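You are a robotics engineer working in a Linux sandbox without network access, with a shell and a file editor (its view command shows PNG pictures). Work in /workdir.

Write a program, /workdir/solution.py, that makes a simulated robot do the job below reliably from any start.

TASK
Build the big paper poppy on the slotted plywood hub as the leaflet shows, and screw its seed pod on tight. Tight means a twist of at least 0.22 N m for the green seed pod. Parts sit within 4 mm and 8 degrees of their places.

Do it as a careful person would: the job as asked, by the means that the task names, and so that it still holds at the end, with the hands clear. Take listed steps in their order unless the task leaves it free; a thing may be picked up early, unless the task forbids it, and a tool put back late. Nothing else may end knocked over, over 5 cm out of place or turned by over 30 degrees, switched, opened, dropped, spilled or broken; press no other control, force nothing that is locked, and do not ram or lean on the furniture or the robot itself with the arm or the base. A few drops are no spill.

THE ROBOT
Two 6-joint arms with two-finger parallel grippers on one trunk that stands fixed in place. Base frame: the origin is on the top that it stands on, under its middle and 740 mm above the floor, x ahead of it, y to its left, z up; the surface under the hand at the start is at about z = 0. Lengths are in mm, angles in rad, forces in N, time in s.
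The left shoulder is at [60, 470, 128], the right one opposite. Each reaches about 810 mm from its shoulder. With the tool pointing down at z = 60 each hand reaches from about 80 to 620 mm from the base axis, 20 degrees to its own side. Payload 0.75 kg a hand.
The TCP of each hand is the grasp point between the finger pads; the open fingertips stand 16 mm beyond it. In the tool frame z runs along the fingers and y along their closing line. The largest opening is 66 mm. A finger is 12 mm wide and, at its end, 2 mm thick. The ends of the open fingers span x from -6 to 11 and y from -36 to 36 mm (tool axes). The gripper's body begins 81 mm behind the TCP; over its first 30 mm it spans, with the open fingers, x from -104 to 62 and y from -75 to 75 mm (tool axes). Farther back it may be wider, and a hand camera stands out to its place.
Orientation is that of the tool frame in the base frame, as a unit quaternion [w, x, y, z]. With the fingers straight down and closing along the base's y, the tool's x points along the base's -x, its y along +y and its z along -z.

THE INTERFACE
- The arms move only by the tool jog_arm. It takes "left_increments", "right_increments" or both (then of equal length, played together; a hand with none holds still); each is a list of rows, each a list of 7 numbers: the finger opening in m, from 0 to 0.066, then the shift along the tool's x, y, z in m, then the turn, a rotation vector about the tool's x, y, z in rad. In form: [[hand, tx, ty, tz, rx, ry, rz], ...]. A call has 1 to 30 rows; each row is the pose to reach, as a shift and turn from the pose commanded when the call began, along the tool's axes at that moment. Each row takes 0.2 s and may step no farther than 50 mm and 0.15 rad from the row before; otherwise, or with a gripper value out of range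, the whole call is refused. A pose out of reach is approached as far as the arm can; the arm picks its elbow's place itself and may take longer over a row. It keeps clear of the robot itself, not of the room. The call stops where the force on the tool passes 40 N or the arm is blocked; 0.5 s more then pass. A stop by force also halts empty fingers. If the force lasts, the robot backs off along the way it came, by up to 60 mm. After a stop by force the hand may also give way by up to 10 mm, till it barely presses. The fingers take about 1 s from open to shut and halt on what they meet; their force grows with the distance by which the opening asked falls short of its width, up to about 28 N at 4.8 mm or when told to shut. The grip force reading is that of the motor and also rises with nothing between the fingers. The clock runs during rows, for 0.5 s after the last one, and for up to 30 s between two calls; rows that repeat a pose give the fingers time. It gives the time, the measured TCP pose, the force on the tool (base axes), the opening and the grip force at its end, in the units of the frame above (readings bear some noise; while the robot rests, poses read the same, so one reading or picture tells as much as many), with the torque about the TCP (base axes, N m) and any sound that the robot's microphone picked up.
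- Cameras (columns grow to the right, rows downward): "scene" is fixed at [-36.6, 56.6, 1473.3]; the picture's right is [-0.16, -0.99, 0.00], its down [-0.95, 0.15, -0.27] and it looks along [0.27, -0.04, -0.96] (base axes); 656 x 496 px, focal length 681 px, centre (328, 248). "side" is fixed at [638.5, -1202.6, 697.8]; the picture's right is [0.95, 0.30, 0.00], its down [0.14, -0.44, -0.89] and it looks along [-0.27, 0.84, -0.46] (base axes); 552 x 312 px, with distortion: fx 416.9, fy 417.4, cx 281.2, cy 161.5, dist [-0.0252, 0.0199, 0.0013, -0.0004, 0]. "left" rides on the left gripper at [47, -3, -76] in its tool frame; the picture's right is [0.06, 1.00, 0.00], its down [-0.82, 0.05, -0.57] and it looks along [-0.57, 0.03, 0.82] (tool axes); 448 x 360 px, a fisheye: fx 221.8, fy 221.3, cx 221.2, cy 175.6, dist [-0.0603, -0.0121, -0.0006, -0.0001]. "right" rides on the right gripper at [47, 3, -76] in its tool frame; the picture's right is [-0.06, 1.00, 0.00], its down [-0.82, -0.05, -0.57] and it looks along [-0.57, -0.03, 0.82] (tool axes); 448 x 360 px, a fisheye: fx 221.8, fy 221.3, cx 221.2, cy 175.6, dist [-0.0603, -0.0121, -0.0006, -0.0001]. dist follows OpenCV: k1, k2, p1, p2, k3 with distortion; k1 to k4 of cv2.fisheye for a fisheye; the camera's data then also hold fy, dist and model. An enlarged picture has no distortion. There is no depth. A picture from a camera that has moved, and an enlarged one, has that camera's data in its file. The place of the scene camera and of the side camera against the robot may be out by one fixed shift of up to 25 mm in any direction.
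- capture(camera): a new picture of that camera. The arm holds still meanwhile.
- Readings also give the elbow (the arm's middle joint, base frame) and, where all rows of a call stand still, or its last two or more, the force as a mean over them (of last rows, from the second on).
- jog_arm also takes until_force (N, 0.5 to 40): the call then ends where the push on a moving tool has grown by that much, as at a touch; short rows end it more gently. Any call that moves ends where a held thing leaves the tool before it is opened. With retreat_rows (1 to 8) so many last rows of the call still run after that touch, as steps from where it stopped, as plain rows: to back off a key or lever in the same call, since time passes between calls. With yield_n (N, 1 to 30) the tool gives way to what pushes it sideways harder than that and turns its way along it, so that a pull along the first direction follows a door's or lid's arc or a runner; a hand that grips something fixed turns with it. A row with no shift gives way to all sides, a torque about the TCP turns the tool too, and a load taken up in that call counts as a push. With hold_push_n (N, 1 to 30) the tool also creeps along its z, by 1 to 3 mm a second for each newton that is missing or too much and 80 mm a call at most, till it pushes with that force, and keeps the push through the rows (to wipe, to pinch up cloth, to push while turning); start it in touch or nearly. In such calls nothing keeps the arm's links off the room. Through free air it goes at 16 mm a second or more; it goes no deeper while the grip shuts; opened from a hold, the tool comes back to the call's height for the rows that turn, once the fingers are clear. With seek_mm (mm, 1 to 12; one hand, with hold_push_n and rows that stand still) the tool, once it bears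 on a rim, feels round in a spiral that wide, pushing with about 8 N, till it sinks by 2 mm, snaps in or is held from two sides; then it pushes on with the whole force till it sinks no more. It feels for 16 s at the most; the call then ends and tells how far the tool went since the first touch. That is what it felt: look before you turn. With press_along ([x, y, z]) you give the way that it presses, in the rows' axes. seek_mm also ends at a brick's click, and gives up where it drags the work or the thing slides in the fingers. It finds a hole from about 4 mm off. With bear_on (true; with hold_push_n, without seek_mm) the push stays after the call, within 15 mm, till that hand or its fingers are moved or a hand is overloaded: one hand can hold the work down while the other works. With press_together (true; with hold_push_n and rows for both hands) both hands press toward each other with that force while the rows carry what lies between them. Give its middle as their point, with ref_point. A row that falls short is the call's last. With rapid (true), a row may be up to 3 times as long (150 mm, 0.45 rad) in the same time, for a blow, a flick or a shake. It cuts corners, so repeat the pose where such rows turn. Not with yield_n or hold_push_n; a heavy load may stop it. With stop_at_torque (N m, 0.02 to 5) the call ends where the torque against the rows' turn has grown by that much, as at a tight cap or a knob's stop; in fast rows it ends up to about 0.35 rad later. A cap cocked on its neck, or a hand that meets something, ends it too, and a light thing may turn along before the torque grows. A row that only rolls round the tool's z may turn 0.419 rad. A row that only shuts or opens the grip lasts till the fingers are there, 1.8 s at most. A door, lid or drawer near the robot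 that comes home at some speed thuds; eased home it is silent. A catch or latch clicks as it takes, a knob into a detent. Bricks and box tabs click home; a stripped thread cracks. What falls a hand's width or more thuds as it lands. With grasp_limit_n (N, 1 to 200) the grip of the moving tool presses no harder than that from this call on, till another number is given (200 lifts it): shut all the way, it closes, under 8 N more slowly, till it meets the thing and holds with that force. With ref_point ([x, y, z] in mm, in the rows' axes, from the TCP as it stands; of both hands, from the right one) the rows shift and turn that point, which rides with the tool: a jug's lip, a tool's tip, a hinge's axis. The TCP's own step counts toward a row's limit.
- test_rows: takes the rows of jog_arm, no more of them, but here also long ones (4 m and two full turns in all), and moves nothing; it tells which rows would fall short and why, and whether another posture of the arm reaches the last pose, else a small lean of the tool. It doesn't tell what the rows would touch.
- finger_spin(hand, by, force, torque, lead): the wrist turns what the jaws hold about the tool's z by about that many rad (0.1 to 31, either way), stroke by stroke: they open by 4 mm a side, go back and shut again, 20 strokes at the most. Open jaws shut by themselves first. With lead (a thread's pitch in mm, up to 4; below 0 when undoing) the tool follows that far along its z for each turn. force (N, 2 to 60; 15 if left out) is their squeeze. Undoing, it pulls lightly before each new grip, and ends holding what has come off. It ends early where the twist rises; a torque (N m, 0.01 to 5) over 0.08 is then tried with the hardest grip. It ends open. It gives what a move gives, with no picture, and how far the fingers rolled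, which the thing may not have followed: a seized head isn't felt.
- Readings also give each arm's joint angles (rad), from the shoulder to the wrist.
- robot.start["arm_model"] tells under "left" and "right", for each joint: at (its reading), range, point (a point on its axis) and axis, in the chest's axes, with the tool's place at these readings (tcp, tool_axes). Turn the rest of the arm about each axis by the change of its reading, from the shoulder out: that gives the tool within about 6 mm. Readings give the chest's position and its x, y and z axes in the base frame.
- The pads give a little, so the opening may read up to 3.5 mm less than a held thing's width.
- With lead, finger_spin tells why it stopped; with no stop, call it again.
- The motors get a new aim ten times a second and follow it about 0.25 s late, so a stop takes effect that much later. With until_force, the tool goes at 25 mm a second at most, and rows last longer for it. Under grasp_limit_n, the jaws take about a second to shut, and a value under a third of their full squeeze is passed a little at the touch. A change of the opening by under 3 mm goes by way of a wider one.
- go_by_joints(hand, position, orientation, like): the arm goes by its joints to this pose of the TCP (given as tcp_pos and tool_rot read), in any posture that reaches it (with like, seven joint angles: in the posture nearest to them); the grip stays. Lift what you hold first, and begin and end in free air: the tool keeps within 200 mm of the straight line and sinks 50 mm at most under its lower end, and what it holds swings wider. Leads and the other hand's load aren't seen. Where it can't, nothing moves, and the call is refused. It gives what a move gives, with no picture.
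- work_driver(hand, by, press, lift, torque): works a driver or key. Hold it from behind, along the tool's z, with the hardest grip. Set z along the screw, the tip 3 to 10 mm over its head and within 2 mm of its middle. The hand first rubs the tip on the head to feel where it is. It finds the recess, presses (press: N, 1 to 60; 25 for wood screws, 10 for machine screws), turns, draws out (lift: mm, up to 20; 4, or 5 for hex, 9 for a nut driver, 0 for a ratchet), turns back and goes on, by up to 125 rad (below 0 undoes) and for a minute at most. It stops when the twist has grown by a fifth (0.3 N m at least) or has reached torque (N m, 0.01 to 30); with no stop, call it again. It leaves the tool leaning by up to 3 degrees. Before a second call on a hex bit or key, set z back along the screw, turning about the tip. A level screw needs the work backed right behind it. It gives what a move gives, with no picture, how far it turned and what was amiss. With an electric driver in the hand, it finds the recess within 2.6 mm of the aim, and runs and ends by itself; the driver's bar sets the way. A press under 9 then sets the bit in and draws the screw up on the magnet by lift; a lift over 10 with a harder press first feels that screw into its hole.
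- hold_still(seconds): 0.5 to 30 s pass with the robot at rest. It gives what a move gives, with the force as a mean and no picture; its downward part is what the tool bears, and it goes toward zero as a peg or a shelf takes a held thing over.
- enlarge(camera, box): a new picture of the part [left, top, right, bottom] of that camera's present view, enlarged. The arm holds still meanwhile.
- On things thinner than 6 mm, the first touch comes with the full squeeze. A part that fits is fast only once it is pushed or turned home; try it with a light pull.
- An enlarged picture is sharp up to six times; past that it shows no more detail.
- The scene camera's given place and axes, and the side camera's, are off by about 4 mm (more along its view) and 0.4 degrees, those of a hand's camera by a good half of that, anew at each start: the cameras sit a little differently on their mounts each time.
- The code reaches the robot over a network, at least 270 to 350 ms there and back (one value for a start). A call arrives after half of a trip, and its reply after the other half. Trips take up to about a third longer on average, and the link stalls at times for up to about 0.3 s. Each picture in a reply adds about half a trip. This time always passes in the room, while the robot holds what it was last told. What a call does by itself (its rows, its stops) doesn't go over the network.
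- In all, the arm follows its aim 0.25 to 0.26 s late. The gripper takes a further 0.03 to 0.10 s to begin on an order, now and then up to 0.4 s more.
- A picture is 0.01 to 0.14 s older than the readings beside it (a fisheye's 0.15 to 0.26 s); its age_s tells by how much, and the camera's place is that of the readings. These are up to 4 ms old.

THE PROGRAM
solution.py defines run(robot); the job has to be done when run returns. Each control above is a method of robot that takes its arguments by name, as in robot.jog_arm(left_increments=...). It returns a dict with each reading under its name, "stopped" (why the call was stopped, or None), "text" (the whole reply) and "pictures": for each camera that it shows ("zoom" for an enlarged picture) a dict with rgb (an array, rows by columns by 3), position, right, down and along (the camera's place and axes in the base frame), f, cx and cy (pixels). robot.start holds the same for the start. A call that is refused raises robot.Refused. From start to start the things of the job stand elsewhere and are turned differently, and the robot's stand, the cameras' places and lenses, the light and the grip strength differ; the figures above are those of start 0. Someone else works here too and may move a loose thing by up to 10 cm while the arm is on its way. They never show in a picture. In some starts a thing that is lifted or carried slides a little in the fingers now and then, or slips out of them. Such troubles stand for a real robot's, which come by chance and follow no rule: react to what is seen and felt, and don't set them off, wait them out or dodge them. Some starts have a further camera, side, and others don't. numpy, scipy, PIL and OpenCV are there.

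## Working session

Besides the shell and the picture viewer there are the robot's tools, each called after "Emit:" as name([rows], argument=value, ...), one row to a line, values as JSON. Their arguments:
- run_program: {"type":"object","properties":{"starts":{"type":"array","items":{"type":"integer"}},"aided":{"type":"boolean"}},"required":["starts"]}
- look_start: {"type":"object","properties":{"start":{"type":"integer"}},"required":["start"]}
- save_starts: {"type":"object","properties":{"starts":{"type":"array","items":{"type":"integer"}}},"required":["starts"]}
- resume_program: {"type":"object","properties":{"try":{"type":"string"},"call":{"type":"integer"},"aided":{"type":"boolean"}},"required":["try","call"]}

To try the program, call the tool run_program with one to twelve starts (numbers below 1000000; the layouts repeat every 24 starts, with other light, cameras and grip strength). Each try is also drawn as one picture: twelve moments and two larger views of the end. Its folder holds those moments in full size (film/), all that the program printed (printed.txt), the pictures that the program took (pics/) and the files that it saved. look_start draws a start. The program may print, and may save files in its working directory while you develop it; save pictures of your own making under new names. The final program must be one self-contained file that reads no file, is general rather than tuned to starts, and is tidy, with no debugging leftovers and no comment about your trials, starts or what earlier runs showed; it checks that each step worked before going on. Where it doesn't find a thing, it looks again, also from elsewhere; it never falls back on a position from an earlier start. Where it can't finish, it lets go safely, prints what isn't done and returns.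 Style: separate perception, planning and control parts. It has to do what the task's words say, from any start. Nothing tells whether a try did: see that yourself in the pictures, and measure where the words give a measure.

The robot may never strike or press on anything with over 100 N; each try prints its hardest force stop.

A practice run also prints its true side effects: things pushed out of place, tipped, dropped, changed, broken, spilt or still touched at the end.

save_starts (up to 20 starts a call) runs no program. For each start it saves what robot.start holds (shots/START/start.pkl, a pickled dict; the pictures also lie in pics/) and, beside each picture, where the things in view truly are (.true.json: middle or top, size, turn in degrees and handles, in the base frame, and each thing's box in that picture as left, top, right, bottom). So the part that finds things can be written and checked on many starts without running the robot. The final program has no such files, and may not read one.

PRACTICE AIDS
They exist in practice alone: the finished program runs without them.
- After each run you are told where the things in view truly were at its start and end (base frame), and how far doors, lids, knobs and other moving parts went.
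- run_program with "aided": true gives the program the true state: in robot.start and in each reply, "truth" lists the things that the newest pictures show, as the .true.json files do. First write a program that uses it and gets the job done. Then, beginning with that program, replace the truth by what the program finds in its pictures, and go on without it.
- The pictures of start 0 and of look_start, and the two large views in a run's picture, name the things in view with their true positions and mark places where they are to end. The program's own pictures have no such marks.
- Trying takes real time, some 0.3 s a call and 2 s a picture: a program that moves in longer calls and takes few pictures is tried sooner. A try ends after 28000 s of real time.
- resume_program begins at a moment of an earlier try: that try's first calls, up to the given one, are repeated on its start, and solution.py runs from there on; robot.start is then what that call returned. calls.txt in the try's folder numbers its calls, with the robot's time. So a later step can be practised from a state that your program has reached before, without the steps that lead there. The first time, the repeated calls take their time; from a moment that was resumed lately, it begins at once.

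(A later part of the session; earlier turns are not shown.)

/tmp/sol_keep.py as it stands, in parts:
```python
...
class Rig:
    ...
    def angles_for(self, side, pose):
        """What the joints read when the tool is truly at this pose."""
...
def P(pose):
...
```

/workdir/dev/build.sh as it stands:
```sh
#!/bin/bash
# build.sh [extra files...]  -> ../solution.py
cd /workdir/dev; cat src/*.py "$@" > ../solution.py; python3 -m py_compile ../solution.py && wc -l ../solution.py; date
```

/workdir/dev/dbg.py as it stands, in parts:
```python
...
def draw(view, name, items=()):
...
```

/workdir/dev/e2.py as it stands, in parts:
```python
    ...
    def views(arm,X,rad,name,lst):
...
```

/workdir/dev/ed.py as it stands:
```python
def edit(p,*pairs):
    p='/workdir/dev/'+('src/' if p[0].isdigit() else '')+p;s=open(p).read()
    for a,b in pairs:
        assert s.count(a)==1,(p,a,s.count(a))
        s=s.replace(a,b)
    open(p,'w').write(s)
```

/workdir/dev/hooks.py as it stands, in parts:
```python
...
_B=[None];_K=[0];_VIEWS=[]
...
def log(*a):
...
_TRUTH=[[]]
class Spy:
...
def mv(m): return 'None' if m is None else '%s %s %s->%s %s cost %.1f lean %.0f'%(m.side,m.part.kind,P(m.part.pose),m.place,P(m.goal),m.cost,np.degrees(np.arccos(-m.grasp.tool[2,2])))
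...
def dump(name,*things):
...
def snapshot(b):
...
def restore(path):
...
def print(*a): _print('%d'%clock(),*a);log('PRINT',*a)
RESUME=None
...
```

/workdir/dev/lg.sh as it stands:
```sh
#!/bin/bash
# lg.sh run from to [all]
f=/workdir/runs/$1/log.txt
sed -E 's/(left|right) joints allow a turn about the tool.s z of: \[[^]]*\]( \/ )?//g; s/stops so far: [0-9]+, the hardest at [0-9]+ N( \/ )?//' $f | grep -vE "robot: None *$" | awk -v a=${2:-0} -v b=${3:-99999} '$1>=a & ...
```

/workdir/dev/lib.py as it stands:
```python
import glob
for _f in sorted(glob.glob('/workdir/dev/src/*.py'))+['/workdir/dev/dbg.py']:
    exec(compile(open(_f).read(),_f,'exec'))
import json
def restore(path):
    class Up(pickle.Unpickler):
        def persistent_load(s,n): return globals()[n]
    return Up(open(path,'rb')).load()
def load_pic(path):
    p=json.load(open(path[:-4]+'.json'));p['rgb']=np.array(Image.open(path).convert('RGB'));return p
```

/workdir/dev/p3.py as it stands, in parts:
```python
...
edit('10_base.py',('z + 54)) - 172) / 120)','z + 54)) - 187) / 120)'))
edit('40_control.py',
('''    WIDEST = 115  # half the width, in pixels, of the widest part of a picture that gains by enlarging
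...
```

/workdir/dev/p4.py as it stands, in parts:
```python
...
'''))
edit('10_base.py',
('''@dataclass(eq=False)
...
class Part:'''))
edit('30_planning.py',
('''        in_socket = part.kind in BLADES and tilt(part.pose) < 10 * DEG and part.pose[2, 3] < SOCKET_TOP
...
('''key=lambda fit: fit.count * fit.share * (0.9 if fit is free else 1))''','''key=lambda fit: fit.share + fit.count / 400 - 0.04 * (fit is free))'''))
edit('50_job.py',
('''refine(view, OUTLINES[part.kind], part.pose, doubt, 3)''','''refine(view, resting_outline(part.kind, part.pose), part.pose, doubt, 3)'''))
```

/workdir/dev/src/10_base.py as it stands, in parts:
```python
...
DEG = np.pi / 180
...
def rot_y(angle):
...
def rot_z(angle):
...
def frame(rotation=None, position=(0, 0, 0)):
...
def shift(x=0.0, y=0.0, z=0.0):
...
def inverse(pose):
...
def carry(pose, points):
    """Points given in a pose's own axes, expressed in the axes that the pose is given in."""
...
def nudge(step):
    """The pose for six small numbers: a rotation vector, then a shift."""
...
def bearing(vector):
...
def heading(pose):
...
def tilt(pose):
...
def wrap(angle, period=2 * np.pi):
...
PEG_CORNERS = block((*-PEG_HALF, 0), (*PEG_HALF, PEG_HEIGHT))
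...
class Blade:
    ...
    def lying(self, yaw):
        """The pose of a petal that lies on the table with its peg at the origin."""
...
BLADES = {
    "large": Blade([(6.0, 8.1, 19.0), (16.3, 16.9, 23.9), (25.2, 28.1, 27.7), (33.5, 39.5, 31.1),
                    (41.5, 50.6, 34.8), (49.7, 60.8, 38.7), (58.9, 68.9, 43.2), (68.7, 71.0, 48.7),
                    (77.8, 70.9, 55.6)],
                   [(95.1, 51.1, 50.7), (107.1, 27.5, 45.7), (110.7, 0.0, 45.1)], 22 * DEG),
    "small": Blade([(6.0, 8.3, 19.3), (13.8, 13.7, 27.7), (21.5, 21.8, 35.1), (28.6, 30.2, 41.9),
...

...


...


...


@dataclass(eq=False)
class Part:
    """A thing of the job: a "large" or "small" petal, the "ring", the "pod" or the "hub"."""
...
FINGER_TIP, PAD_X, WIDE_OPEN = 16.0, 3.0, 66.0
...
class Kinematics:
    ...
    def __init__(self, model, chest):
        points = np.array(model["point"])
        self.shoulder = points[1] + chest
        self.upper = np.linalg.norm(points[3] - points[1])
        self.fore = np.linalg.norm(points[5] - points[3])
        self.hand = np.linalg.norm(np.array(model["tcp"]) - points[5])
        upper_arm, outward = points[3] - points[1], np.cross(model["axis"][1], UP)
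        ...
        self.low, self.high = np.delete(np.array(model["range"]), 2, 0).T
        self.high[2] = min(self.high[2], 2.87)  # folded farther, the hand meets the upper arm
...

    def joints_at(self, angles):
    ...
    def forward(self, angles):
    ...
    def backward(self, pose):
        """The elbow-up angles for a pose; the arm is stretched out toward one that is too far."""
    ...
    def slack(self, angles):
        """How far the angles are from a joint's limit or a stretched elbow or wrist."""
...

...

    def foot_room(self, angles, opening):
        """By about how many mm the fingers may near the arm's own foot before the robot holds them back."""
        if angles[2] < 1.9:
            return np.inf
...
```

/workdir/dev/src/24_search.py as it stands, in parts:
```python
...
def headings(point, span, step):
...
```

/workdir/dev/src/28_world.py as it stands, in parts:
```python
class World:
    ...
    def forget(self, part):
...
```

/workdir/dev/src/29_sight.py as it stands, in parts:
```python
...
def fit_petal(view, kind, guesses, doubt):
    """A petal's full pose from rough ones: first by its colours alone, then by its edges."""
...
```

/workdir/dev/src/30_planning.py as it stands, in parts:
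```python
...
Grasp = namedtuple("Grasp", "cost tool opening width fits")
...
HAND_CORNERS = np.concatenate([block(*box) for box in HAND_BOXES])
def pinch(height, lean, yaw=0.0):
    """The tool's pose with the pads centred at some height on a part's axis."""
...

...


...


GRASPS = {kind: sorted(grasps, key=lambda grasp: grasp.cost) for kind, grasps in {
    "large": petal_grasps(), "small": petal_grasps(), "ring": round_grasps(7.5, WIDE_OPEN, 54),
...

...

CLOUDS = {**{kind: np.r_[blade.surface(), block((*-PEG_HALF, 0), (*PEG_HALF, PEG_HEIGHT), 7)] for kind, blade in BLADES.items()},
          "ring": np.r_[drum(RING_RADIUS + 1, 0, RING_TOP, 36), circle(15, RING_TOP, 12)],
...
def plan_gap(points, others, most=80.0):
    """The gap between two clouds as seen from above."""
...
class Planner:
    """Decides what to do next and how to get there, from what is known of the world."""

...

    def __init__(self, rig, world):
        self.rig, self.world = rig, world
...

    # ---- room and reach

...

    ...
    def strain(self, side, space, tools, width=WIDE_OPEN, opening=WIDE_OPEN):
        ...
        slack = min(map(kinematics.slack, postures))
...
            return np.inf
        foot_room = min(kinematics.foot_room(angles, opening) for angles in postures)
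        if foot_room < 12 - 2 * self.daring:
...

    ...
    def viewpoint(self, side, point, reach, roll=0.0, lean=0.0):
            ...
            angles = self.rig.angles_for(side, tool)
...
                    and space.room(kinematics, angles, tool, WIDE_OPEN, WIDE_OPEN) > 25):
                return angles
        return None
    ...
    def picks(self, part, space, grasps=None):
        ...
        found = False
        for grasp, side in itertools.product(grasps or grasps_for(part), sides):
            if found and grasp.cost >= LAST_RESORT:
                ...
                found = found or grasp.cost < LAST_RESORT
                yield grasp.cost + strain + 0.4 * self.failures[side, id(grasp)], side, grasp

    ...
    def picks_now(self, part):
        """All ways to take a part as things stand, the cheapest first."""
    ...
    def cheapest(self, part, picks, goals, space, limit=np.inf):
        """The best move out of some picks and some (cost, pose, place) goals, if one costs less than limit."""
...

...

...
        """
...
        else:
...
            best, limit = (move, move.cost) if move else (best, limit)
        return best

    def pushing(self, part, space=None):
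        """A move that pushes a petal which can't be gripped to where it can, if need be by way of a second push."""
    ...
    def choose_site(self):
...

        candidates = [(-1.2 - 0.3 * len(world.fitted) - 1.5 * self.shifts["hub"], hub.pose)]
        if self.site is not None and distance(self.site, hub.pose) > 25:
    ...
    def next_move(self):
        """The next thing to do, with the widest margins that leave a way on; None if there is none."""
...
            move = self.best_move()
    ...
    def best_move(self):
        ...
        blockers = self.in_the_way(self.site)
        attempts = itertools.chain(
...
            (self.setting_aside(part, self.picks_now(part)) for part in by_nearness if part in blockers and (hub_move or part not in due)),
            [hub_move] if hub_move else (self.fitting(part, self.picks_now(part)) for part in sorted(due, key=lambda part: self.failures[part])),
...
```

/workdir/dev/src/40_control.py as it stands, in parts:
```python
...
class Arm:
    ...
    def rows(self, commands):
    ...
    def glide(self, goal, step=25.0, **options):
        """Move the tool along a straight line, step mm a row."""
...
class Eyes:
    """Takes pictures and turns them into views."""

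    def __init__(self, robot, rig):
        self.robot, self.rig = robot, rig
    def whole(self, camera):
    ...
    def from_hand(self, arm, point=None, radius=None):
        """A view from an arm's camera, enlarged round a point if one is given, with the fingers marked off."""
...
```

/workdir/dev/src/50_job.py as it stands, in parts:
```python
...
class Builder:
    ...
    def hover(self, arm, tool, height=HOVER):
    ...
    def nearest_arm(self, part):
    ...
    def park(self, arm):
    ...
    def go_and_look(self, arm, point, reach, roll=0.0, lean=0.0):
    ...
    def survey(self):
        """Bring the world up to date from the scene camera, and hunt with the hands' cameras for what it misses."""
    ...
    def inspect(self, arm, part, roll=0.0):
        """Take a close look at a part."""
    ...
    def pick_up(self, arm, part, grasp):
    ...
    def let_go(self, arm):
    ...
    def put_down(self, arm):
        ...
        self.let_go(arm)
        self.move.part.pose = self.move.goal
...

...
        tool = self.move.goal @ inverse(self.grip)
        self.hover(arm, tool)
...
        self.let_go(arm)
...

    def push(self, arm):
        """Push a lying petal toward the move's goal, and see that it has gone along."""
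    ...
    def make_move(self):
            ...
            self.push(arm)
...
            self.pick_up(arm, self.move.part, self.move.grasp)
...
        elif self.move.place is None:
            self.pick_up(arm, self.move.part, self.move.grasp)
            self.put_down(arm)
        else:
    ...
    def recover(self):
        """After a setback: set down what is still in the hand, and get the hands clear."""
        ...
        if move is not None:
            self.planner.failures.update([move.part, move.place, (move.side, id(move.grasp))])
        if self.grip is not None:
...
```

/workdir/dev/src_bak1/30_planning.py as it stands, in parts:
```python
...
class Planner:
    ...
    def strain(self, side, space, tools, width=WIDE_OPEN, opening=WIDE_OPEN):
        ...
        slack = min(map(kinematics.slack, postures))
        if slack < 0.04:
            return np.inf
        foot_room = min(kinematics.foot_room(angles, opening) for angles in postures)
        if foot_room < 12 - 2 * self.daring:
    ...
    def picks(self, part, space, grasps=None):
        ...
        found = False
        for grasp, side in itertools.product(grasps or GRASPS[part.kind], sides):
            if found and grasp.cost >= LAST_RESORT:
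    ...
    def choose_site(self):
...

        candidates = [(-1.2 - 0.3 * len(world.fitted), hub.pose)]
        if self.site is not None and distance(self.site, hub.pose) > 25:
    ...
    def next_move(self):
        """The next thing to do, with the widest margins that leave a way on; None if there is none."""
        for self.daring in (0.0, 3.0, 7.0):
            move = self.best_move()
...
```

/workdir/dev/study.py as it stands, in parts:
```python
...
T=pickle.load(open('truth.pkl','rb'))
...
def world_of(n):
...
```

View /workdir/v/out.png

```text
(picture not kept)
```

```bash
cd /workdir/dev; cp -r src src_bak1; cat > /tmp/e.py <<'E'
from ed import edit
edit('10_base.py',
('''@dataclass(eq=False)
class Part:''','''def rest_pitch(kind):
    return BLADES[kind].rest_pitch if kind in BLADES else 0.0


def askew(kind, pose):
    """The angle by which a part is tipped from the way up in which it usually lies."""
    return tilt(pose @ frame(rot_y(-rest_pitch(kind))))


def overturned(kind, pose):
    return askew(kind, pose) > 70 * DEG


@dataclass(eq=False)
class Part:'''),
('''        self.high[2] = min(self.high[2], 2.87)  # folded farther, the hand meets the upper arm
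''','''        self.high[2] = min(self.high[2], 2.87)  # folded farther, the hand meets the upper arm
        self.refused = []  # postures that the robot wouldn't take
'''),
('''    def foot_room(self, angles, opening):''','''    def was_refused(self, angles):
        return any((np.abs(angles - posture) < (0.06, 0.07, 0.08, 0.15, 0.15, 0.2)).all() for posture in self.refused)

    def foot_room(self, angles, opening):'''))
edit('40_control.py',
('''        if short and int(re.findall(r"\\d+", short[1])[-1]) == len(rows):
''','''        if short and int(re.findall(r"\\d+", short[1])[-1]) == len(rows):
            last = nudge(np.r_[rows[-1][4:], np.multiply(rows[-1][1:4], 1000)])
            self.kin.refused.append(self.kin.backward(self.kin.forward(self.command) @ last))
'''),
('''    """Takes pictures and turns them into views."""

''','''    """Takes pictures and turns them into views."""
'''))
edit('30_planning.py',
('''        if slack < 0.04:
            return np.inf
''','''        if slack < 0.04 or (self.daring < self.DARING[-1] and any(map(kinematics.was_refused, postures))):
            return np.inf
'''),
('''            if (kinematics.slack(angles) > 0.08 and kinematics.foot_room(angles, WIDE_OPEN) > 30
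''','''            if (kinematics.slack(angles) > 0.08 and kinematics.foot_room(angles, WIDE_OPEN) > 30 and not kinematics.was_refused(angles)
'''),
('''    def __init__(self, rig, world):
        self.rig, self.world = rig, world
        self.site = None
        self.failures = Counter()
        self.daring = 0.0  # how many mm of the margins round the hand may be given up
''','''    DARING = (0.0, 3.0, 7.0)  # how many mm of the margins round the hand may be given up, where need be

    def __init__(self, rig, world):
        self.rig, self.world = rig, world
        self.site, self.daring = None, self.DARING[0]
        self.failures, self.shifts = Counter(), Counter()  # what has gone wrong, and how often each kind was put down
'''),
("for self.daring in (0.0, 3.0, 7.0):","for self.daring in self.DARING:"),
("candidates = [(-1.2 - 0.3 * len(world.fitted), hub.pose)]","candidates = [(-1.2 - 0.3 * len(world.fitted) - 1.5 * self.shifts[\"hub\"], hub.pose)]"),
('''CLOUDS = {**{kind''','''TURNING_GRASPS = {"large": turning_grasps(9, 30, 15, 180), "small": turning_grasps(9, 30, 15, 180),
                  "ring": turning_grasps(3, WIDE_OPEN, 55, 20), "pod": turning_grasps(15, 50, 33, 20)}

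CLOUDS = {**{kind'''),
('''GRASPS = {kind: sorted(''','''def turning_grasps(height, opening, width, spacing):
    """From all round a part's closing line, for when it lies on its side or upside down."""
    return [Grasp(0.0, pinch(height, lean * DEG, yaw * DEG), opening, width, False)
            for lean in range(30, 331, 6) for yaw in range(0, 360, spacing)]


def grasps_for(part):
    if not overturned(part.kind, part.pose):
        return GRASPS[part.kind]
    tools = ((part.pose @ grasp.tool, grasp) for grasp in TURNING_GRASPS[part.kind])
    return [grasp._replace(cost=3 * abs(tool[2, 1])) for tool, grasp in tools if tool[2, 2] < -0.5 and abs(tool[2, 1]) < 0.5]


GRASPS = {kind: sorted('''),
("itertools.product(grasps or GRASPS[part.kind], sides)","itertools.product(grasps or grasps_for(part), sides)"),
('''    def pushing(self, part, space=None):''','''    def righting(self, part, picks):
        """A move that turns an overturned part back: the hand leans one way to take it and the other way to let go.

        Petals and ring are let go tipped, and drop the right way up; a pod on its head goes by way of its side.
        """
        if part.kind != "pod":
            tips = np.arange(-64, 65, 8)
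        else:
            tips = (0,) if askew(part.kind, part.pose) < 125 * DEG else (-90, 90)
        cloud, choices = CLOUDS[part.kind], []
        for pick, tip in itertools.product(picks, tips):
            spin = wrap(bearing(pick[2].tool[:, 1]) - np.pi / 2, np.pi)
            pose = frame(rot_y(rest_pitch(part.kind) + tip * DEG) @ rot_z(-spin))
            points, hand = carry(pose, cloud), carry(pose @ pick[2].tool, HAND_CORNERS)
            drop = max(points[:, 2].min() + 18 - hand[:, 2].min(), 0)
            if drop < (5 if part.kind == "pod" else 45):
                pose = shift(*-points.mean(0)[:2], drop - points[:, 2].min()) @ pose
                choices.append(((tip / 40) ** 2 + drop / 25, pick, pose))
        spots, turns = self.spots(part), [np.eye(4)] if part.kind in BLADES else headings((0, 0, 0), 360, 30)
        spots = [(cost, frame(rot_z(heading(spot)), (*carry(spot, cloud.mean(0))[:2], 0)) @ turn)
                 for cost, spot in spots[::1 + len(spots) * len(turns) // 400] for turn in turns]
        space, best, limit = self.space(part), None, np.inf
        for cost, pick, pose in sorted(choices, key=lambda choice: choice[0] + choice[1][0])[:60]:
            move = self.cheapest(part, [pick], [(cost + spot_cost, spot @ pose, None) for spot_cost, spot in spots], space, limit - 0.2)
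            best, limit = (move, move.cost) if move else (best, limit)
        return best

    def pushing(self, part, space=None):'''),
('''        attempts = itertools.chain(
''','''        attempts = itertools.chain(
            (self.righting(part, self.picks_now(part)) for part in by_nearness if overturned(part.kind, part.pose)),
'''))
edit('50_job.py',
('''        self.move.part.pose = self.move.goal

    def push''','''        self.move.part.pose = self.move.goal
        self.planner.shifts[self.move.part.kind] += 1

    def turn_over(self, arm):
        """Let the held part go in the attitude from which it comes to rest the right way up; it has to be found anew."""
        tool = self.move.goal @ inverse(self.grip)
        self.hover(arm, tool)
        arm.glide(shift(z=3) @ tool, 8)
        self.let_go(arm)
        self.world.forget(self.move.part)

    def push'''),
('''        elif self.move.place is None:
            self.pick_up(arm, self.move.part, self.move.grasp)
''','''        elif overturned(self.move.part.kind, self.move.part.pose):
            self.pick_up(arm, self.move.part, self.move.grasp)
            self.turn_over(arm)
        elif self.move.place is None:
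            self.pick_up(arm, self.move.part, self.move.grasp)
'''))
E
PYTHONPATH=. python3 /tmp/e.py; cat > t_right.py <<'E'
exec(open('/workdir/dev/study.py').read().split("if __name__")[0])
def rest(kind,R,xy):
    p=frame(R);c=carry(p,CLOUDS[kind]);return shift(xy[0],xy[1],-c[:,2].min())@p
for n in map(int,sys.argv[1:]):
    rs=np.random.RandomState(n)
    for kind,pitch in (('small',-142),('large',-165),('ring',180),('pod',180),('pod',90)):
        w=world_of(n%24);pl=Planner(rig,w);pl.site=w.hub.pose
        p=[q for q in w.loose if q.kind==kind][0]
        for _ in range(999):
            q=rest(kind,rot_z(rs.uniform(0,6.3))@rot_y(pitch*DEG),(rs.uniform(130,450),rs.uniform(-300,300)))
            if plan_gap(carry(q,CLOUDS[kind]),pl.space(p).points)>8: break
        p.pose=q;t0=time.time();picks=pl.picks_now(p);m=pl.righting(p,picks)
        def lean(T): return np.degrees(np.arccos(-T[2,2]))
        print(n,kind,pitch,q[:2,3].round(),len(picks),'t%.1f'%(time.time()-t0),None if m is None else '%s cost %.1f lean %.0f -> %.0f askew %.0f drop %.0f goal %s j %s'%(m.side,m.cost,lean(q@m.grasp.tool),lean(m.goal@m.grasp.tool),askew(kind,m.goal)/DEG,carry(m.goal,CLOUDS[kind])[:,2].min(),m.goal[:3,3].round(),rig.angles_for(m.side,m.goal@m.grasp.tool).round(1)),flush=True)
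E
timeout 500 python3 t_right.py 0 1 2 3 4 5; python3 -c "
import pickle;s=pickle.load(open('/workdir/shots/0/start.pkl','rb'));print(s['arm_model']['right']['range'])"
```

```text
0 small -142 [136. 200.] 19 t0.6 left cost 4.4 lean 2 -> 111 askew 64 drop 27 goal [525. 594. 132.] j [ 0.7  0.7  1.9 -1.9  1.8  2.6]
0 large -165 [165.  94.] 39 t0.6 left cost 2.0 lean 27 -> 98 askew 48 drop 1 goal [460. 580.  89.] j [ 0.8  0.6  2.1 -1.7  1.7  2.7]
0 ring 180 [ 220. -228.] 134 t0.6 right cost 4.1 lean 36 -> 80 askew 64 drop 34 goal [ 168. -204.   61.] j [ 1.8  0.6  2.  -0.9  1.8  2.7]
0 pod 180 [ 168. -109.] 336 t0.7 right cost 5.3 lean 36 -> 54 askew 90 drop 0 goal [180. -76.  17.] j [ 1.6  0.3  2.2 -1.6  0.8  2.4]
0 pod 90 [151. 115.] 97 t0.2 left cost 0.2 lean 54 -> 36 askew 0 drop 0 goal [193. -69.   0.] j [-1.1  0.6  1.5 -0.8  0.8 -1.7]
1 small -142 [193. 180.] 32 t0.5 left cost 3.2 lean 8 -> 105 askew 64 drop 4 goal [ 58. 155. 109.] j [-2.2  0.6  2.2  1.4  1.9 -2.8]
1 large -165 [230. 115.] 28 t0.5 left cost 2.4 lean 21 -> 104 askew 48 drop 11 goal [ 11. 177. 100.] j [-2.4  0.6  2.2  1.2  2.  -2.8]
1 ring 180 [ 421. -124.] 209 t0.5 right cost 4.1 lean 36 -> 80 askew 64 drop 34 goal [158.  83.  61.] j [ 1.1  0.7  1.8  1.9  1.1 -2.5]
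1 pod 180 [ 172. -288.] 36 t0.5 right cost 6.5 lean 36 -> 54 askew 90 drop 0 goal [181.  76.  17.] j [ 1.1  0.6  1.6  1.3  0.8 -2. ]
1 pod 90 [ 198. -141.] 82 t0.2 right cost 1.8 lean 51 -> 42 askew 0 drop 3 goal [  97. -207.    3.] j [1.3 0.4 1.9 0.2 1.6 0.2]
2 small -142 [138.  30.] 50 t0.5 left cost 2.5 lean 20 -> 101 askew 56 drop 1 goal [129. -85.  99.] j [-1.2  0.7  1.8 -2.2  1.4  2.7]
2 large -165 [200. -90.] 52 t0.6 left cost 1.6 lean 39 -> 94 askew 40 drop 5 goal [210. -40.  81.] j [-0.9  0.7  1.8 -1.9  1.4  2.6]
2 ring 180 [195.  84.] 153 t0.9 right cost 4.1 lean 36 -> 80 askew 64 drop 34 goal [177. -55.  61.] j [ 0.8  0.5  2.2  1.8  1.3 -2.7]
2 pod 180 [292. -68.] 359 t0.7 left cost 5.2 lean 36 -> 54 askew 90 drop 0 goal [206. -42.  17.] j [-1.   0.8  1.3 -1.   1.3  2. ]
2 pod 90 [439.   0.] 49 t0.2 right cost 0.8 lean 36 -> 54 askew 0 drop 2 goal [193. -49.   2.] j [ 0.9  0.8  1.3  0.7  1.7 -2.4]
3 small -142 [ 196. -269.] 15 t0.5 right cost 1.9 lean 32 -> 97 askew 48 drop 3 goal [  48. -119.   91.] j [ 2.2  0.6  2.1 -1.4  1.8  2.7]
3 large -165 [140. -26.] 37 t0.6 left cost 4.3 lean 15 -> 94 askew 64 drop 38 goal [183. -53. 145.] j [-1.   0.6  1.8 -2.   1.3 -0.7]
3 ring 180 [138.  35.] 324 t0.9 left cost 4.2 lean 36 -> 80 askew 64 drop 34 goal [141. -46.  61.] j [-1.   0.8  1.5 -1.4  1.5  2.3]
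3 pod 180 [ 263. -130.] 324 t0.5 right cost 5.3 lean 36 -> 54 askew 90 drop 0 goal [266. -69.  17.] j [ 0.8  0.9  1.1  0.7  1.8 -2.4]
3 pod 90 [ 271. -206.] 74 t0.2 right cost 0.6 lean 54 -> 36 askew 0 drop 0 goal [251. -69.   0.] j [ 1.3  0.8  1.2 -0.4  1.6 -0.7]
4 small -142 [ 132. -148.] 32 t0.6 right cost 2.1 lean 32 -> 97 askew 48 drop 3 goal [ 332. -589.   91.] j [-1.   0.6  2.1  1.1  1.9 -2.8]
4 large -165 [157.  58.] 33 t0.6 left cost 3.6 lean 27 -> 82 askew 64 drop 11 goal [130. 219. 118.] j [-0.5  0.2  2.5 -1.2  1.6 -0.4]
4 ring 180 [171.  69.] 142 t0.8 left cost 4.2 lean 36 -> 80 askew 64 drop 34 goal [187. 167.  61.] j [-1.8  0.4  2.2  1.3  1.5 -2.7]
4 pod 180 [256.  71.] 336 t0.6 left cost 5.2 lean 36 -> 54 askew 90 drop 0 goal [180. 155.  17.] j [-1.6  0.2  2.5  1.7  0.8 -2.6]
4 pod 90 [157. 140.] 81 t0.3 None
5 small -142 [ 139. -248.] 32 t0.4 right cost 1.5 lean 44 -> 93 askew 40 drop 7 goal [ 157. -128.   82.] j [ 1.9  0.6  2.1 -1.3  1.8  2.7]
5 large -165 [ 146. -187.] 42 t0.5 right cost 1.8 lean 45 -> 88 askew 40 drop 0 goal [ 210. -177.   77.] j [ 0.4  0.4  2.4  1.5  1.6 -2.8]
5 ring 180 [166. -13.] 395 t0.9 right cost 4.1 lean 36 -> 80 askew 64 drop 34 goal [ 245. -128.   61.] j [ 1.6  0.5  2.1 -1.4  1.4  2.6]
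5 pod 180 [295. -32.] 418 t0.6 right cost 5.2 lean 36 -> 54 askew 90 drop 0 goal [ 282. -135.   17.] j [ 1.3  0.7  1.4 -0.6  1.7  2.5]
5 pod 90 [236. -84.] 104 t0.2 right cost 1.7 lean 51 -> 42 askew 0 drop 3 goal [ 290. -148.    3.] j [ 1.3  0.4  1.8 -0.8  1.2 -0.9]
[[-3.05433, 3.05433], [-1.81514, 1.22173], [0.0, 0.0], [0.03491, 3.10669], [-3.05433, 3.05433], [-1.8326, 2.19911], [-3.05433, 3.05433]]
```

```bash
cd /workdir/dev; cat > /tmp/e.py <<'E'
from ed import edit
edit('30_planning.py',
('''        if part.kind != "pod":
            tips = np.arange(-64, 65, 8)
        else:
            tips = (0,) if askew(part.kind, part.pose) < 125 * DEG else (-90, 90)
''','''        tips = (-90, -20, -10, 0, 10, 20, 90) if part.kind == "pod" else range(-64, 65, 8)
'''),
("self.failures[side, id(grasp)]","self.failures[side, id(grasp.tool)]"))
edit('50_job.py',("(move.side, id(move.grasp))","(move.side, id(move.grasp.tool))"))
E
PYTHONPATH=. python3 /tmp/e.py; for n in 3 21 23 31 34; do echo $n; grep -m3 STEP ../runs/037_start$n/log.txt; done; grep STEP ../runs/037_start14/log.txt | tail -8; ls ../runs/037_start14/loose*.pkl | tail -12; python3 m.py out 2 1 /tmp/pl3.png /tmp/pl21.png /tmp/pl23.png /tmp/pl10.png
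```

```text
3
   2 STEP call 2 fitted []
  93 STEP call 38 fitted []
 139 STEP call 59 fitted []
21
   2 STEP call 2 fitted []
  95 STEP call 39 fitted []
 136 STEP call 58 fitted []
23
   2 STEP call 2 fitted []
  92 STEP call 38 fitted []
 128 STEP call 56 fitted []
31
   2 STEP call 2 fitted []
  95 STEP call 39 fitted []
 135 STEP call 57 fitted []
34
   2 STEP call 2 fitted []
  92 STEP call 37 fitted []
 150 STEP call 60 fitted []
 634 STEP call 353 fitted ['0', '2', '4', '5', '6', '7']
 684 STEP call 376 fitted ['0', '2', '4', '5', '6', '7']
 726 STEP call 397 fitted ['0', '2', '4', '5', '6', '7']
 787 STEP call 433 fitted ['0', '1', '2', '4', '5', '6', '7']
 822 STEP call 449 fitted ['0', '1', '2', '4', '5', '6', '7']
 854 STEP call 460 fitted ['0', '1', '2', '4', '5', '6', '7']
 887 STEP call 473 fitted ['0', '1', '2', '4', '5', '6', '7']
 922 STEP call 488 fitted ['0', '1', '2', '4', '5', '6', '7']
../runs/037_start14/loose086.pkl
../runs/037_start14/loose093.pkl
../runs/037_start14/loose110.pkl
../runs/037_start14/loose114.pkl
../runs/037_start14/loose120.pkl
../runs/037_start14/loose131.pkl
../runs/037_start14/loose136.pkl
../runs/037_start14/loose140.pkl
../runs/037_start14/loose145.pkl
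../runs/037_start14/loose149.pkl
../runs/037_start14/loose154.pkl
../runs/037_start14/loose158.pkl
```

View /workdir/v/out.png

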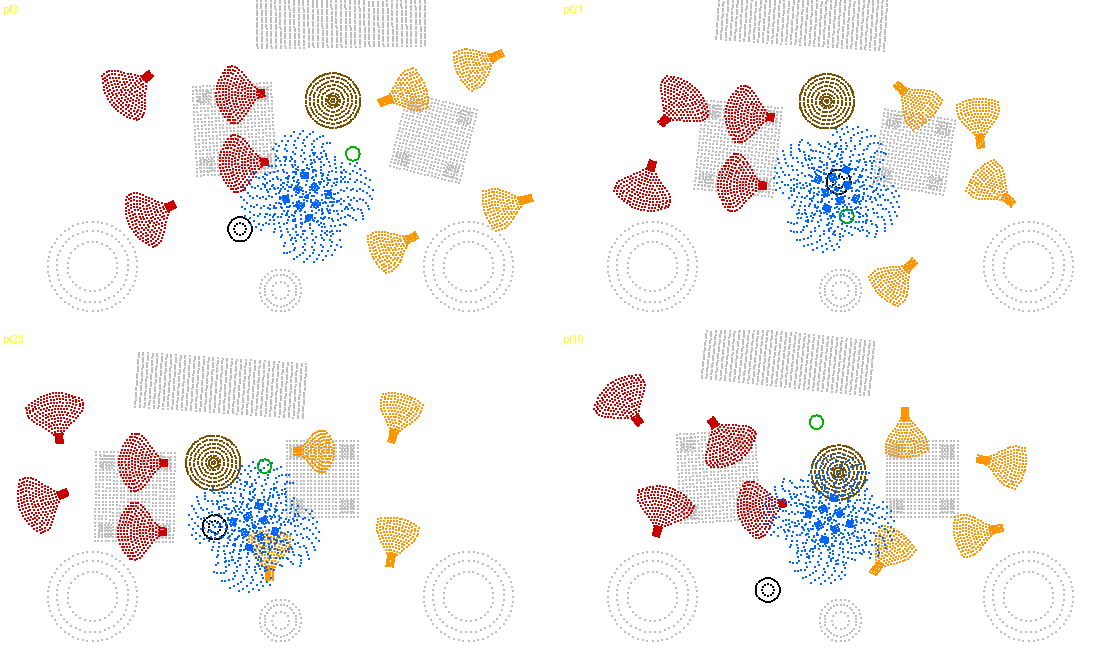

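```bash
cd /workdir/dev; cat > e20.py <<'E'

def upset(b,part,pitch,grasps=None):
    """turn a part into a wrong attitude on purpose"""
    global rest_pitch
    pl=b.planner;keep=rest_pitch
    b.inspect(b.nearest_arm(part),part)
    pl.site=b.world.hub.pose
    if part.kind in BLADES: picks=pl.picks_now(part)
    else:
        gs=[Grasp(0.,pinch(15 if part.kind=='pod' else 9,l*DEG,y*DEG),50 if part.kind=='pod' else 66,33 if part.kind=='pod' else 55,False) for l in (-54,-48,-42,-36,36,42) for y in range(0,360,20)]
        picks=sorted(pl.picks(part,pl.space(part),gs),key=lambda e:e[0])
    rest_pitch=lambda kind:pitch*DEG
    kind=part.kind
    sp=pl.spots
    def spots(p): return [(c+np.linalg.norm(s[:2,3]-(230,0))/200,s) for c,s in sp(p) if np.linalg.norm(s[:2,3]-(230,0))<260]
    pl.spots=lambda p:sorted(spots(p),key=lambda e:e[0])
    m=b.move=pl.righting(part,picks);rest_pitch=keep;del pl.spots
    log('UPSET',mv(m));arm=b.arms[m.side]
    b.pick_up(arm,part,m.grasp);b.turn_over(arm);b.move=None
    return m
def collect(b,kind,near,tag):
    b.eyes.whole('scene');b.park(b.arms['left']);b.park(b.arms['right']);b.eyes.whole('scene')
    t=min([t for t in _TRUTH[0] if kind in t['name'] and 'board' not in t['name']],key=lambda t:np.linalg.norm(np.array(t['centre'])-near))
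    print(tag,t['name'],t['centre'],t['yaw'],t.get('tilt'),t['size'])
    c=np.array(t['centre'],float);part=Part(kind,shift(*c));arm=b.nearest_arm(part)
    for k,(reach,roll,lean,radius) in enumerate(((135,0,0,110 if kind in BLADES else 70),(190,-1.2,0,200),(135,1.2,0,110),(135,0,0.6,110 if kind in BLADES else 70))):
        b.go_and_look(arm,c,reach,roll,lean);v=b.eyes.from_hand(arm,c,radius);draw(v,'c_%s_%d'%(tag,k))
        v.rgb=v.rgb.astype(np.float16);dump('c_%s_%d.pkl'%(tag,k),v,b.world,part,_TRUTH[0])
    return c
def run(robot):
    b,start=restore(RESUME);spy=Spy(robot,start);_B[0]=b
    for h in [b,b.eyes,*b.arms.values()]: h.robot=spy
    for a in b.arms.values(): a.kin.refused=[]
    b.planner.shifts=Counter()
    b.survey()
    for kind,pitch,near in (('ring',180,(150,100)),('pod',90,(330,-180)),('small',-142,(110,-300)),('large',-165,(200,300))):
      try:
        part=min([p for p in b.world.loose if p.kind==kind],key=lambda p:np.linalg.norm(p.pose[:2,3]-near))
        m=upset(b,part,pitch)
        c=collect(b,kind,carry(m.goal,CLOUDS[kind].mean(0)),kind)
        b.world.loose.append(Part(kind,shift(c[0],c[1],0)@(np.eye(4) if kind not in BLADES else shift(*-carry(BLADES[kind].lying(heading(m.goal)),BLADES[kind].middle*.7)[:2])@BLADES[kind].lying(heading(m.goal)))))
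        snapshot(b)
      except Exception: print(traceback.format_exc()[-500:]);b.recover()
E
sed -i "s|^RESUME=.*|RESUME='/workdir/runs/037_start3/state0038.pkl'|" hooks.py; ./build.sh dbg.py hooks.py e20.py
```

```text
2651 ../solution.py
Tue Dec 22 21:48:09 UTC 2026
```

Emit:
resume_program(try="037_start3", call=38, aided=true)

```text
start 3: the program ran to its end; ended at 366 s after 117 calls; force stops 0; side effects: none; picture: runs/038_start3/film.png
truly, at the start (base frame, mm): slotted plywood hub middle [475.0, -131.0, 30.0], turned -84.0 degrees; large red petal middle [187.0, 322.0, 8.0], turned 117.0 degrees; large red petal middle [502.0, 375.0, 8.0], turned 128.0 degrees; large red petal middle [318.0, 93.0, 36.0], turned 93.0 degrees; large red petal middle [490.0, 101.0, 36.0], turned 93.0 degrees; small orange petal middle [109.0, -281.0, 9.0], turned 116.0 degrees; small orange petal middle [492.0, -309.0, 12.0], turned -69.0 degrees; small orange petal middle [212.0, -565.0, 9.0], turned 108.0 degrees; small orange petal middle [565.0, -495.0, 9.0], turned 116.0 degrees; black stamen ring middle [153.0, 101.0, 6.0], turned 172.0 degrees; green seed pod middle [342.0, -181.0, 15.0], turned 166.0 degrees; small petal board middle [381.0, -383.0, 14.0], turned -104.0 degrees; large petal board middle [403.0, 116.0, 14.0], turned -87.0 degrees; leaflet middle [696.0, -151.0, 133.0], turned -89.0 degrees; notebook middle [690.0, -720.0, 7.0], turned -82.0 degrees
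truly, at the end (base frame, mm): slotted plywood hub middle [475.0, -131.0, 30.0], turned -84.0 degrees; large red petal middle [185.0, -161.0, 20.0], turned -100.0 degrees; large red petal middle [502.0, 375.0, 8.0], turned 128.0 degrees; large red petal middle [318.0, 93.0, 36.0], turned 93.0 degrees; large red petal middle [490.0, 101.0, 36.0], turned 93.0 degrees; small orange petal middle [84.0, 132.0, 21.0], turned -61.0 degrees; small orange petal middle [492.0, -309.0, 12.0], turned -69.0 degrees; small orange petal middle [212.0, -565.0, 9.0], turned 108.0 degrees; small orange petal middle [565.0, -495.0, 9.0], turned 116.0 degrees; black stamen ring middle [150.0, -1.0, 6.0], turned -164.0 degrees; green seed pod middle [249.0, -28.0, 17.0], turned -150.0 degrees; small petal board middle [381.0, -383.0, 14.0], turned -104.0 degrees; large petal board middle [403.0, 116.0, 14.0], turned -87.0 degrees
149 ring black stamen ring [150.0, -1.0, 6.0] -164.0 180 [58.0, 58.0, 12.0]
207 pod green seed pod [249.0, -28.0, 17.0] -150.0 90 [34.0, 34.0, 30.0]
273 small small orange petal [84.0, 132.0, 21.0] -61.0 142 [97.0, 104.0, 89.0]
346 large large red petal [185.0, -161.0, 20.0] -100.0 164 [117.0, 142.0, 57.0]
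```

```bash
cd /workdir/runs/038_start3; python3 /workdir/dev/m.py out 4 0.45 c_ring_?.jpg c_pod_?.jpg c_small_?.jpg c_large_?.jpg; /workdir/dev/lg.sh 038_start3 | grep -vE "SURVEY|inspected" | cut -c1-170; ls *.pkl | grep state
```

```text
 104 UPSET left ring [157.0 100.4 3.3 | yaw 0.0 tilt 0.0]->None [217.8 -12.9 66.4 | yaw -69.7 tilt 116.0] cost 4.2 lean 36
 117   close_in [-0.1, -1.1, 1.2] [-1.0, -0.1, 0.2]
 118   sink [145.6 103.   20.1] [-0.2 -0.6  2.2]
 120   gap 52.80 33.00
 133   let go  [0.2 2.7 1. ]
 149 PRINT ring black stamen ring [150.0, -1.0, 6.0] -164.00 180 [58.0, 58.0, 12.0]
 170 STEP call 31 fitted []
 173 UPSET right pod [342.4 -183.5 1.0 | yaw -0.0 tilt 0.0]->None [243.5 -16.5 17.2 | yaw 30.0 tilt 90.0] cost 0.4 lean 36
 180   close_in [0.5, 0.3, -1.2]
 182   sink [ 337.4 -174.9   24.4] [-0.3  1.   1.8]
 184   gap 32.60 32.90
 192   let go  [0.7 1.3 0.9]
 207 PRINT pod green seed pod [249.0, -28.0, 17.0] -150.00 90 [34.0, 34.0, 30.0]
 228 STEP call 58 fitted []
 230 UPSET right small [135.5 -336.3 3.1 | yaw 116.9 tilt 39.8]->None [72.7 149.6 47.1 | yaw 120.0 tilt 78.0] cost 6.0 lean 4
 240   close_in [0.7, 0.2, -0.5]
 242   sink [ 124.4 -311.    29.3] [0.  0.8 1.5]
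 244   gap 14.80 32.80
 257   let go  [0.  1.6 1.9]
 273 PRINT small small orange petal [84.0, 132.0, 21.0] -61.00 142 [97.0, 104.0, 89.0]
 295 STEP call 87 fitted []
 297 UPSET left large [219.9 268.6 0.8 | yaw 116.9 tilt 21.2]->None [179.2 -176.3 106.8 | yaw -100.0 tilt 139.0] cost 4.8 lean 44
 310   close_in [0.2, -2.1, 0.5] [0.5, -1.8, -1.0] [-0.3, -0.5, -0.0]
 312   sink [218.4 270.2  35. ] [ 0.4 -1.6  1.4]
 313   gap 14.80 32.90
 327   let go  [-1.2  4.4  1.7]
 346 PRINT large large red petal [185.0, -161.0, 20.0] -100.00 164 [117.0, 142.0, 57.0]
 365 STEP call 117 fitted []
state0031.pkl
state0058.pkl
state0087.pkl
state0117.pkl
```

View /workdir/v/out.png

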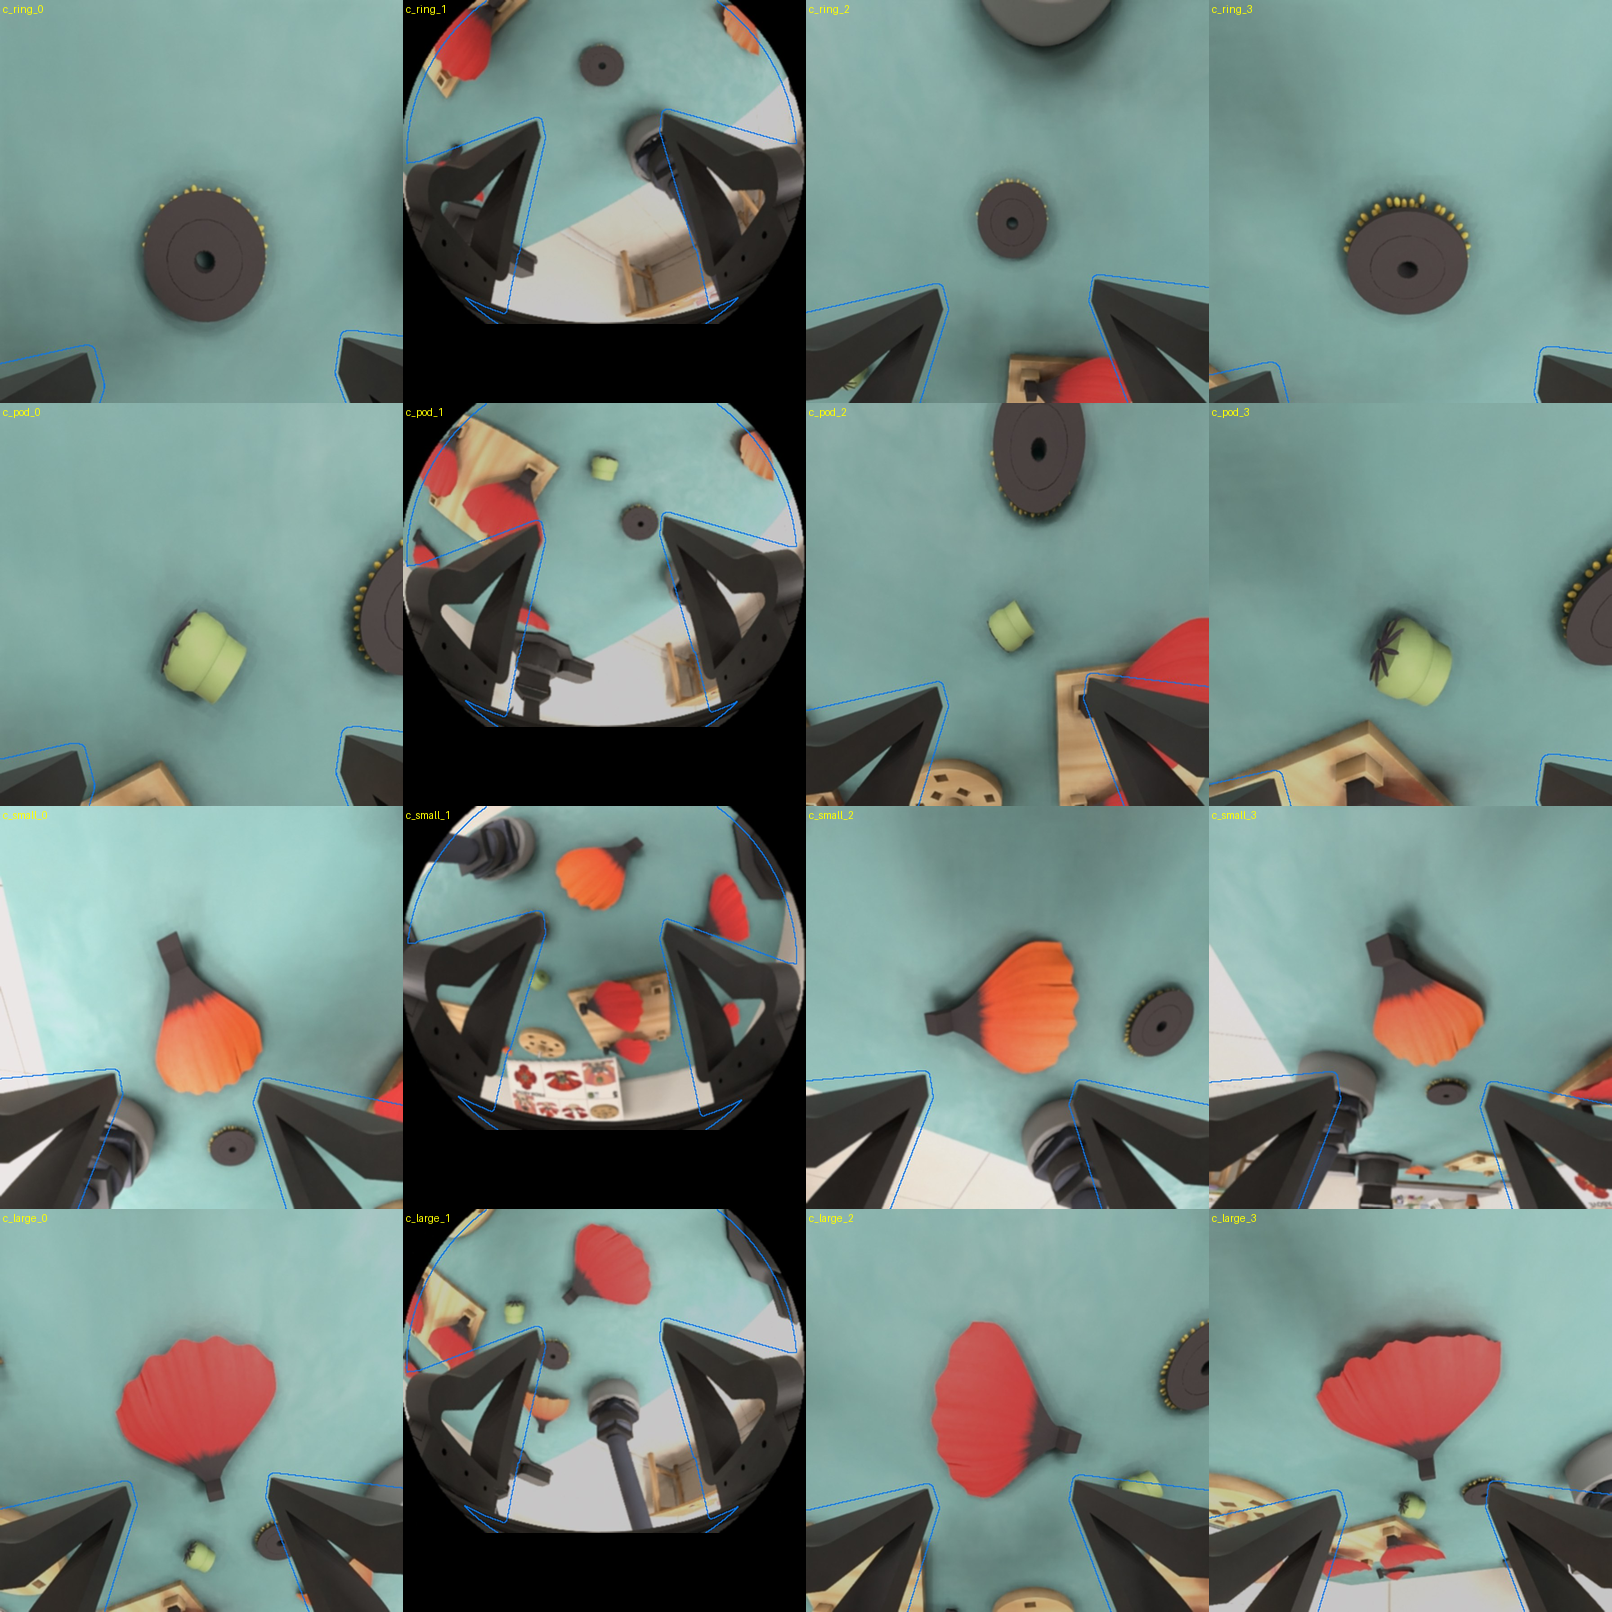

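```bash
cd /workdir/dev; cat > t_flip.py <<'E'
exec(open('/workdir/dev/lib.py').read())
for kind,pitch in (('small',-142),('large',-164)):
    p=frame(rot_y(pitch*DEG));print(kind,'model z',-carry(p,CLOUDS[kind])[:,2].min(),'peg',-carry(p,PEG_CORNERS)[:,2].min())
    for k in range(4):
        v,w,part,tr=restore('/workdir/runs/038_start3/c_%s_%d.pkl'%(kind,k));v.rgb=v.rgb.astype(np.float32)
        t=min([t for t in tr if kind in t['name'] and 'board' not in t['name']],key=lambda t:np.linalg.norm(t['centre']-part.pose[:3,3]))
        off=(52.5,0,28.5) if kind=='large' else (42.5,0,44.5)
        best=None
        for yaw in (t['yaw'],t['yaw']+180):
            g=frame(rot_z(yaw*DEG)@rot_y(pitch*DEG),t['centre'])@shift(*-np.array(off))
            f=fit_petal(v,kind,[g],(.2,.2,.2,10,10,10))
            if best is None or f.share>best[0].share: best=f,g
        print(k,'%.2f/%d'%(best[0].share,best[0].count),P(best[0].pose),'truth',P(best[1]))
E
python3 t_flip.py; cat t_loose.py
```

```text
small model z 29.698323720975772 peg 29.698323720975772
0 0.89/103 [58.5 185.7 27.5 | yaw -60.8 tilt 138.1] truth [54.5 185.3 29.9 | yaw -61.0 tilt 142.0]
1 0.92/109 [59.1 183.4 37.5 | yaw -62.5 tilt 144.7] truth [54.5 185.3 29.9 | yaw -61.0 tilt 142.0]
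2 0.90/106 [57.4 185.8 24.9 | yaw -61.4 tilt 136.2] truth [54.5 185.3 29.9 | yaw -61.0 tilt 142.0]
3 0.82/99 [59.0 186.4 29.4 | yaw -60.7 tilt 141.2] truth [54.5 185.3 29.9 | yaw -61.0 tilt 142.0]
large model z 33.37546010086652 peg 33.37546010086652
0 0.95/111 [196.4 -103.6 32.1 | yaw -100.0 tilt 162.3] truth [195.1 -103.6 32.9 | yaw -100.0 tilt 164.0]
1 0.94/112 [196.3 -103.2 31.1 | yaw -100.3 tilt 162.1] truth [195.1 -103.6 32.9 | yaw -100.0 tilt 164.0]
2 0.91/109 [196.0 -104.4 33.9 | yaw -100.3 tilt 164.2] truth [195.1 -103.6 32.9 | yaw -100.0 tilt 164.0]
3 1.00/112 [195.5 -104.4 34.4 | yaw -101.0 tilt 164.2] truth [195.1 -103.6 32.9 | yaw -100.0 tilt 164.0]
from lib import *
import sys
for f in sorted(sum([glob.glob(f'/workdir/runs/{r}/loose*.pkl') for r in sys.argv[1:]],[])):
    v,w,p,tr=restore(f);v.rgb=v.rgb.astype(np.float32);t0=time.time()
    fit=sight_loose(v,w,p);c=[(truth_pose(t),t) for t in tr if p.kind in t['name'] and 'board' not in t['name']]
    if not c: print(f[-26:],'no truth',fit and fit.share);continue
    q=fit.pose if fit else p.pose
    T,t=min(c,key=lambda x:distance(x[0],q));d=difference(T,q)
    if p.kind not in BLADES: d[:3]=0
    bad=fit is None or fit.share<.8 or np.linalg.norm(d[:3])>4*DEG or np.linalg.norm(d[3:])>8
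    print(f[-23:-4],p.kind,'None' if fit is None else 'sh %.2f/%d'%(fit.share,fit.count),D(d),'T tilt',t['tilt'],'%.1fs'%(time.time()-t0)) if bad else print('.',end='')
```

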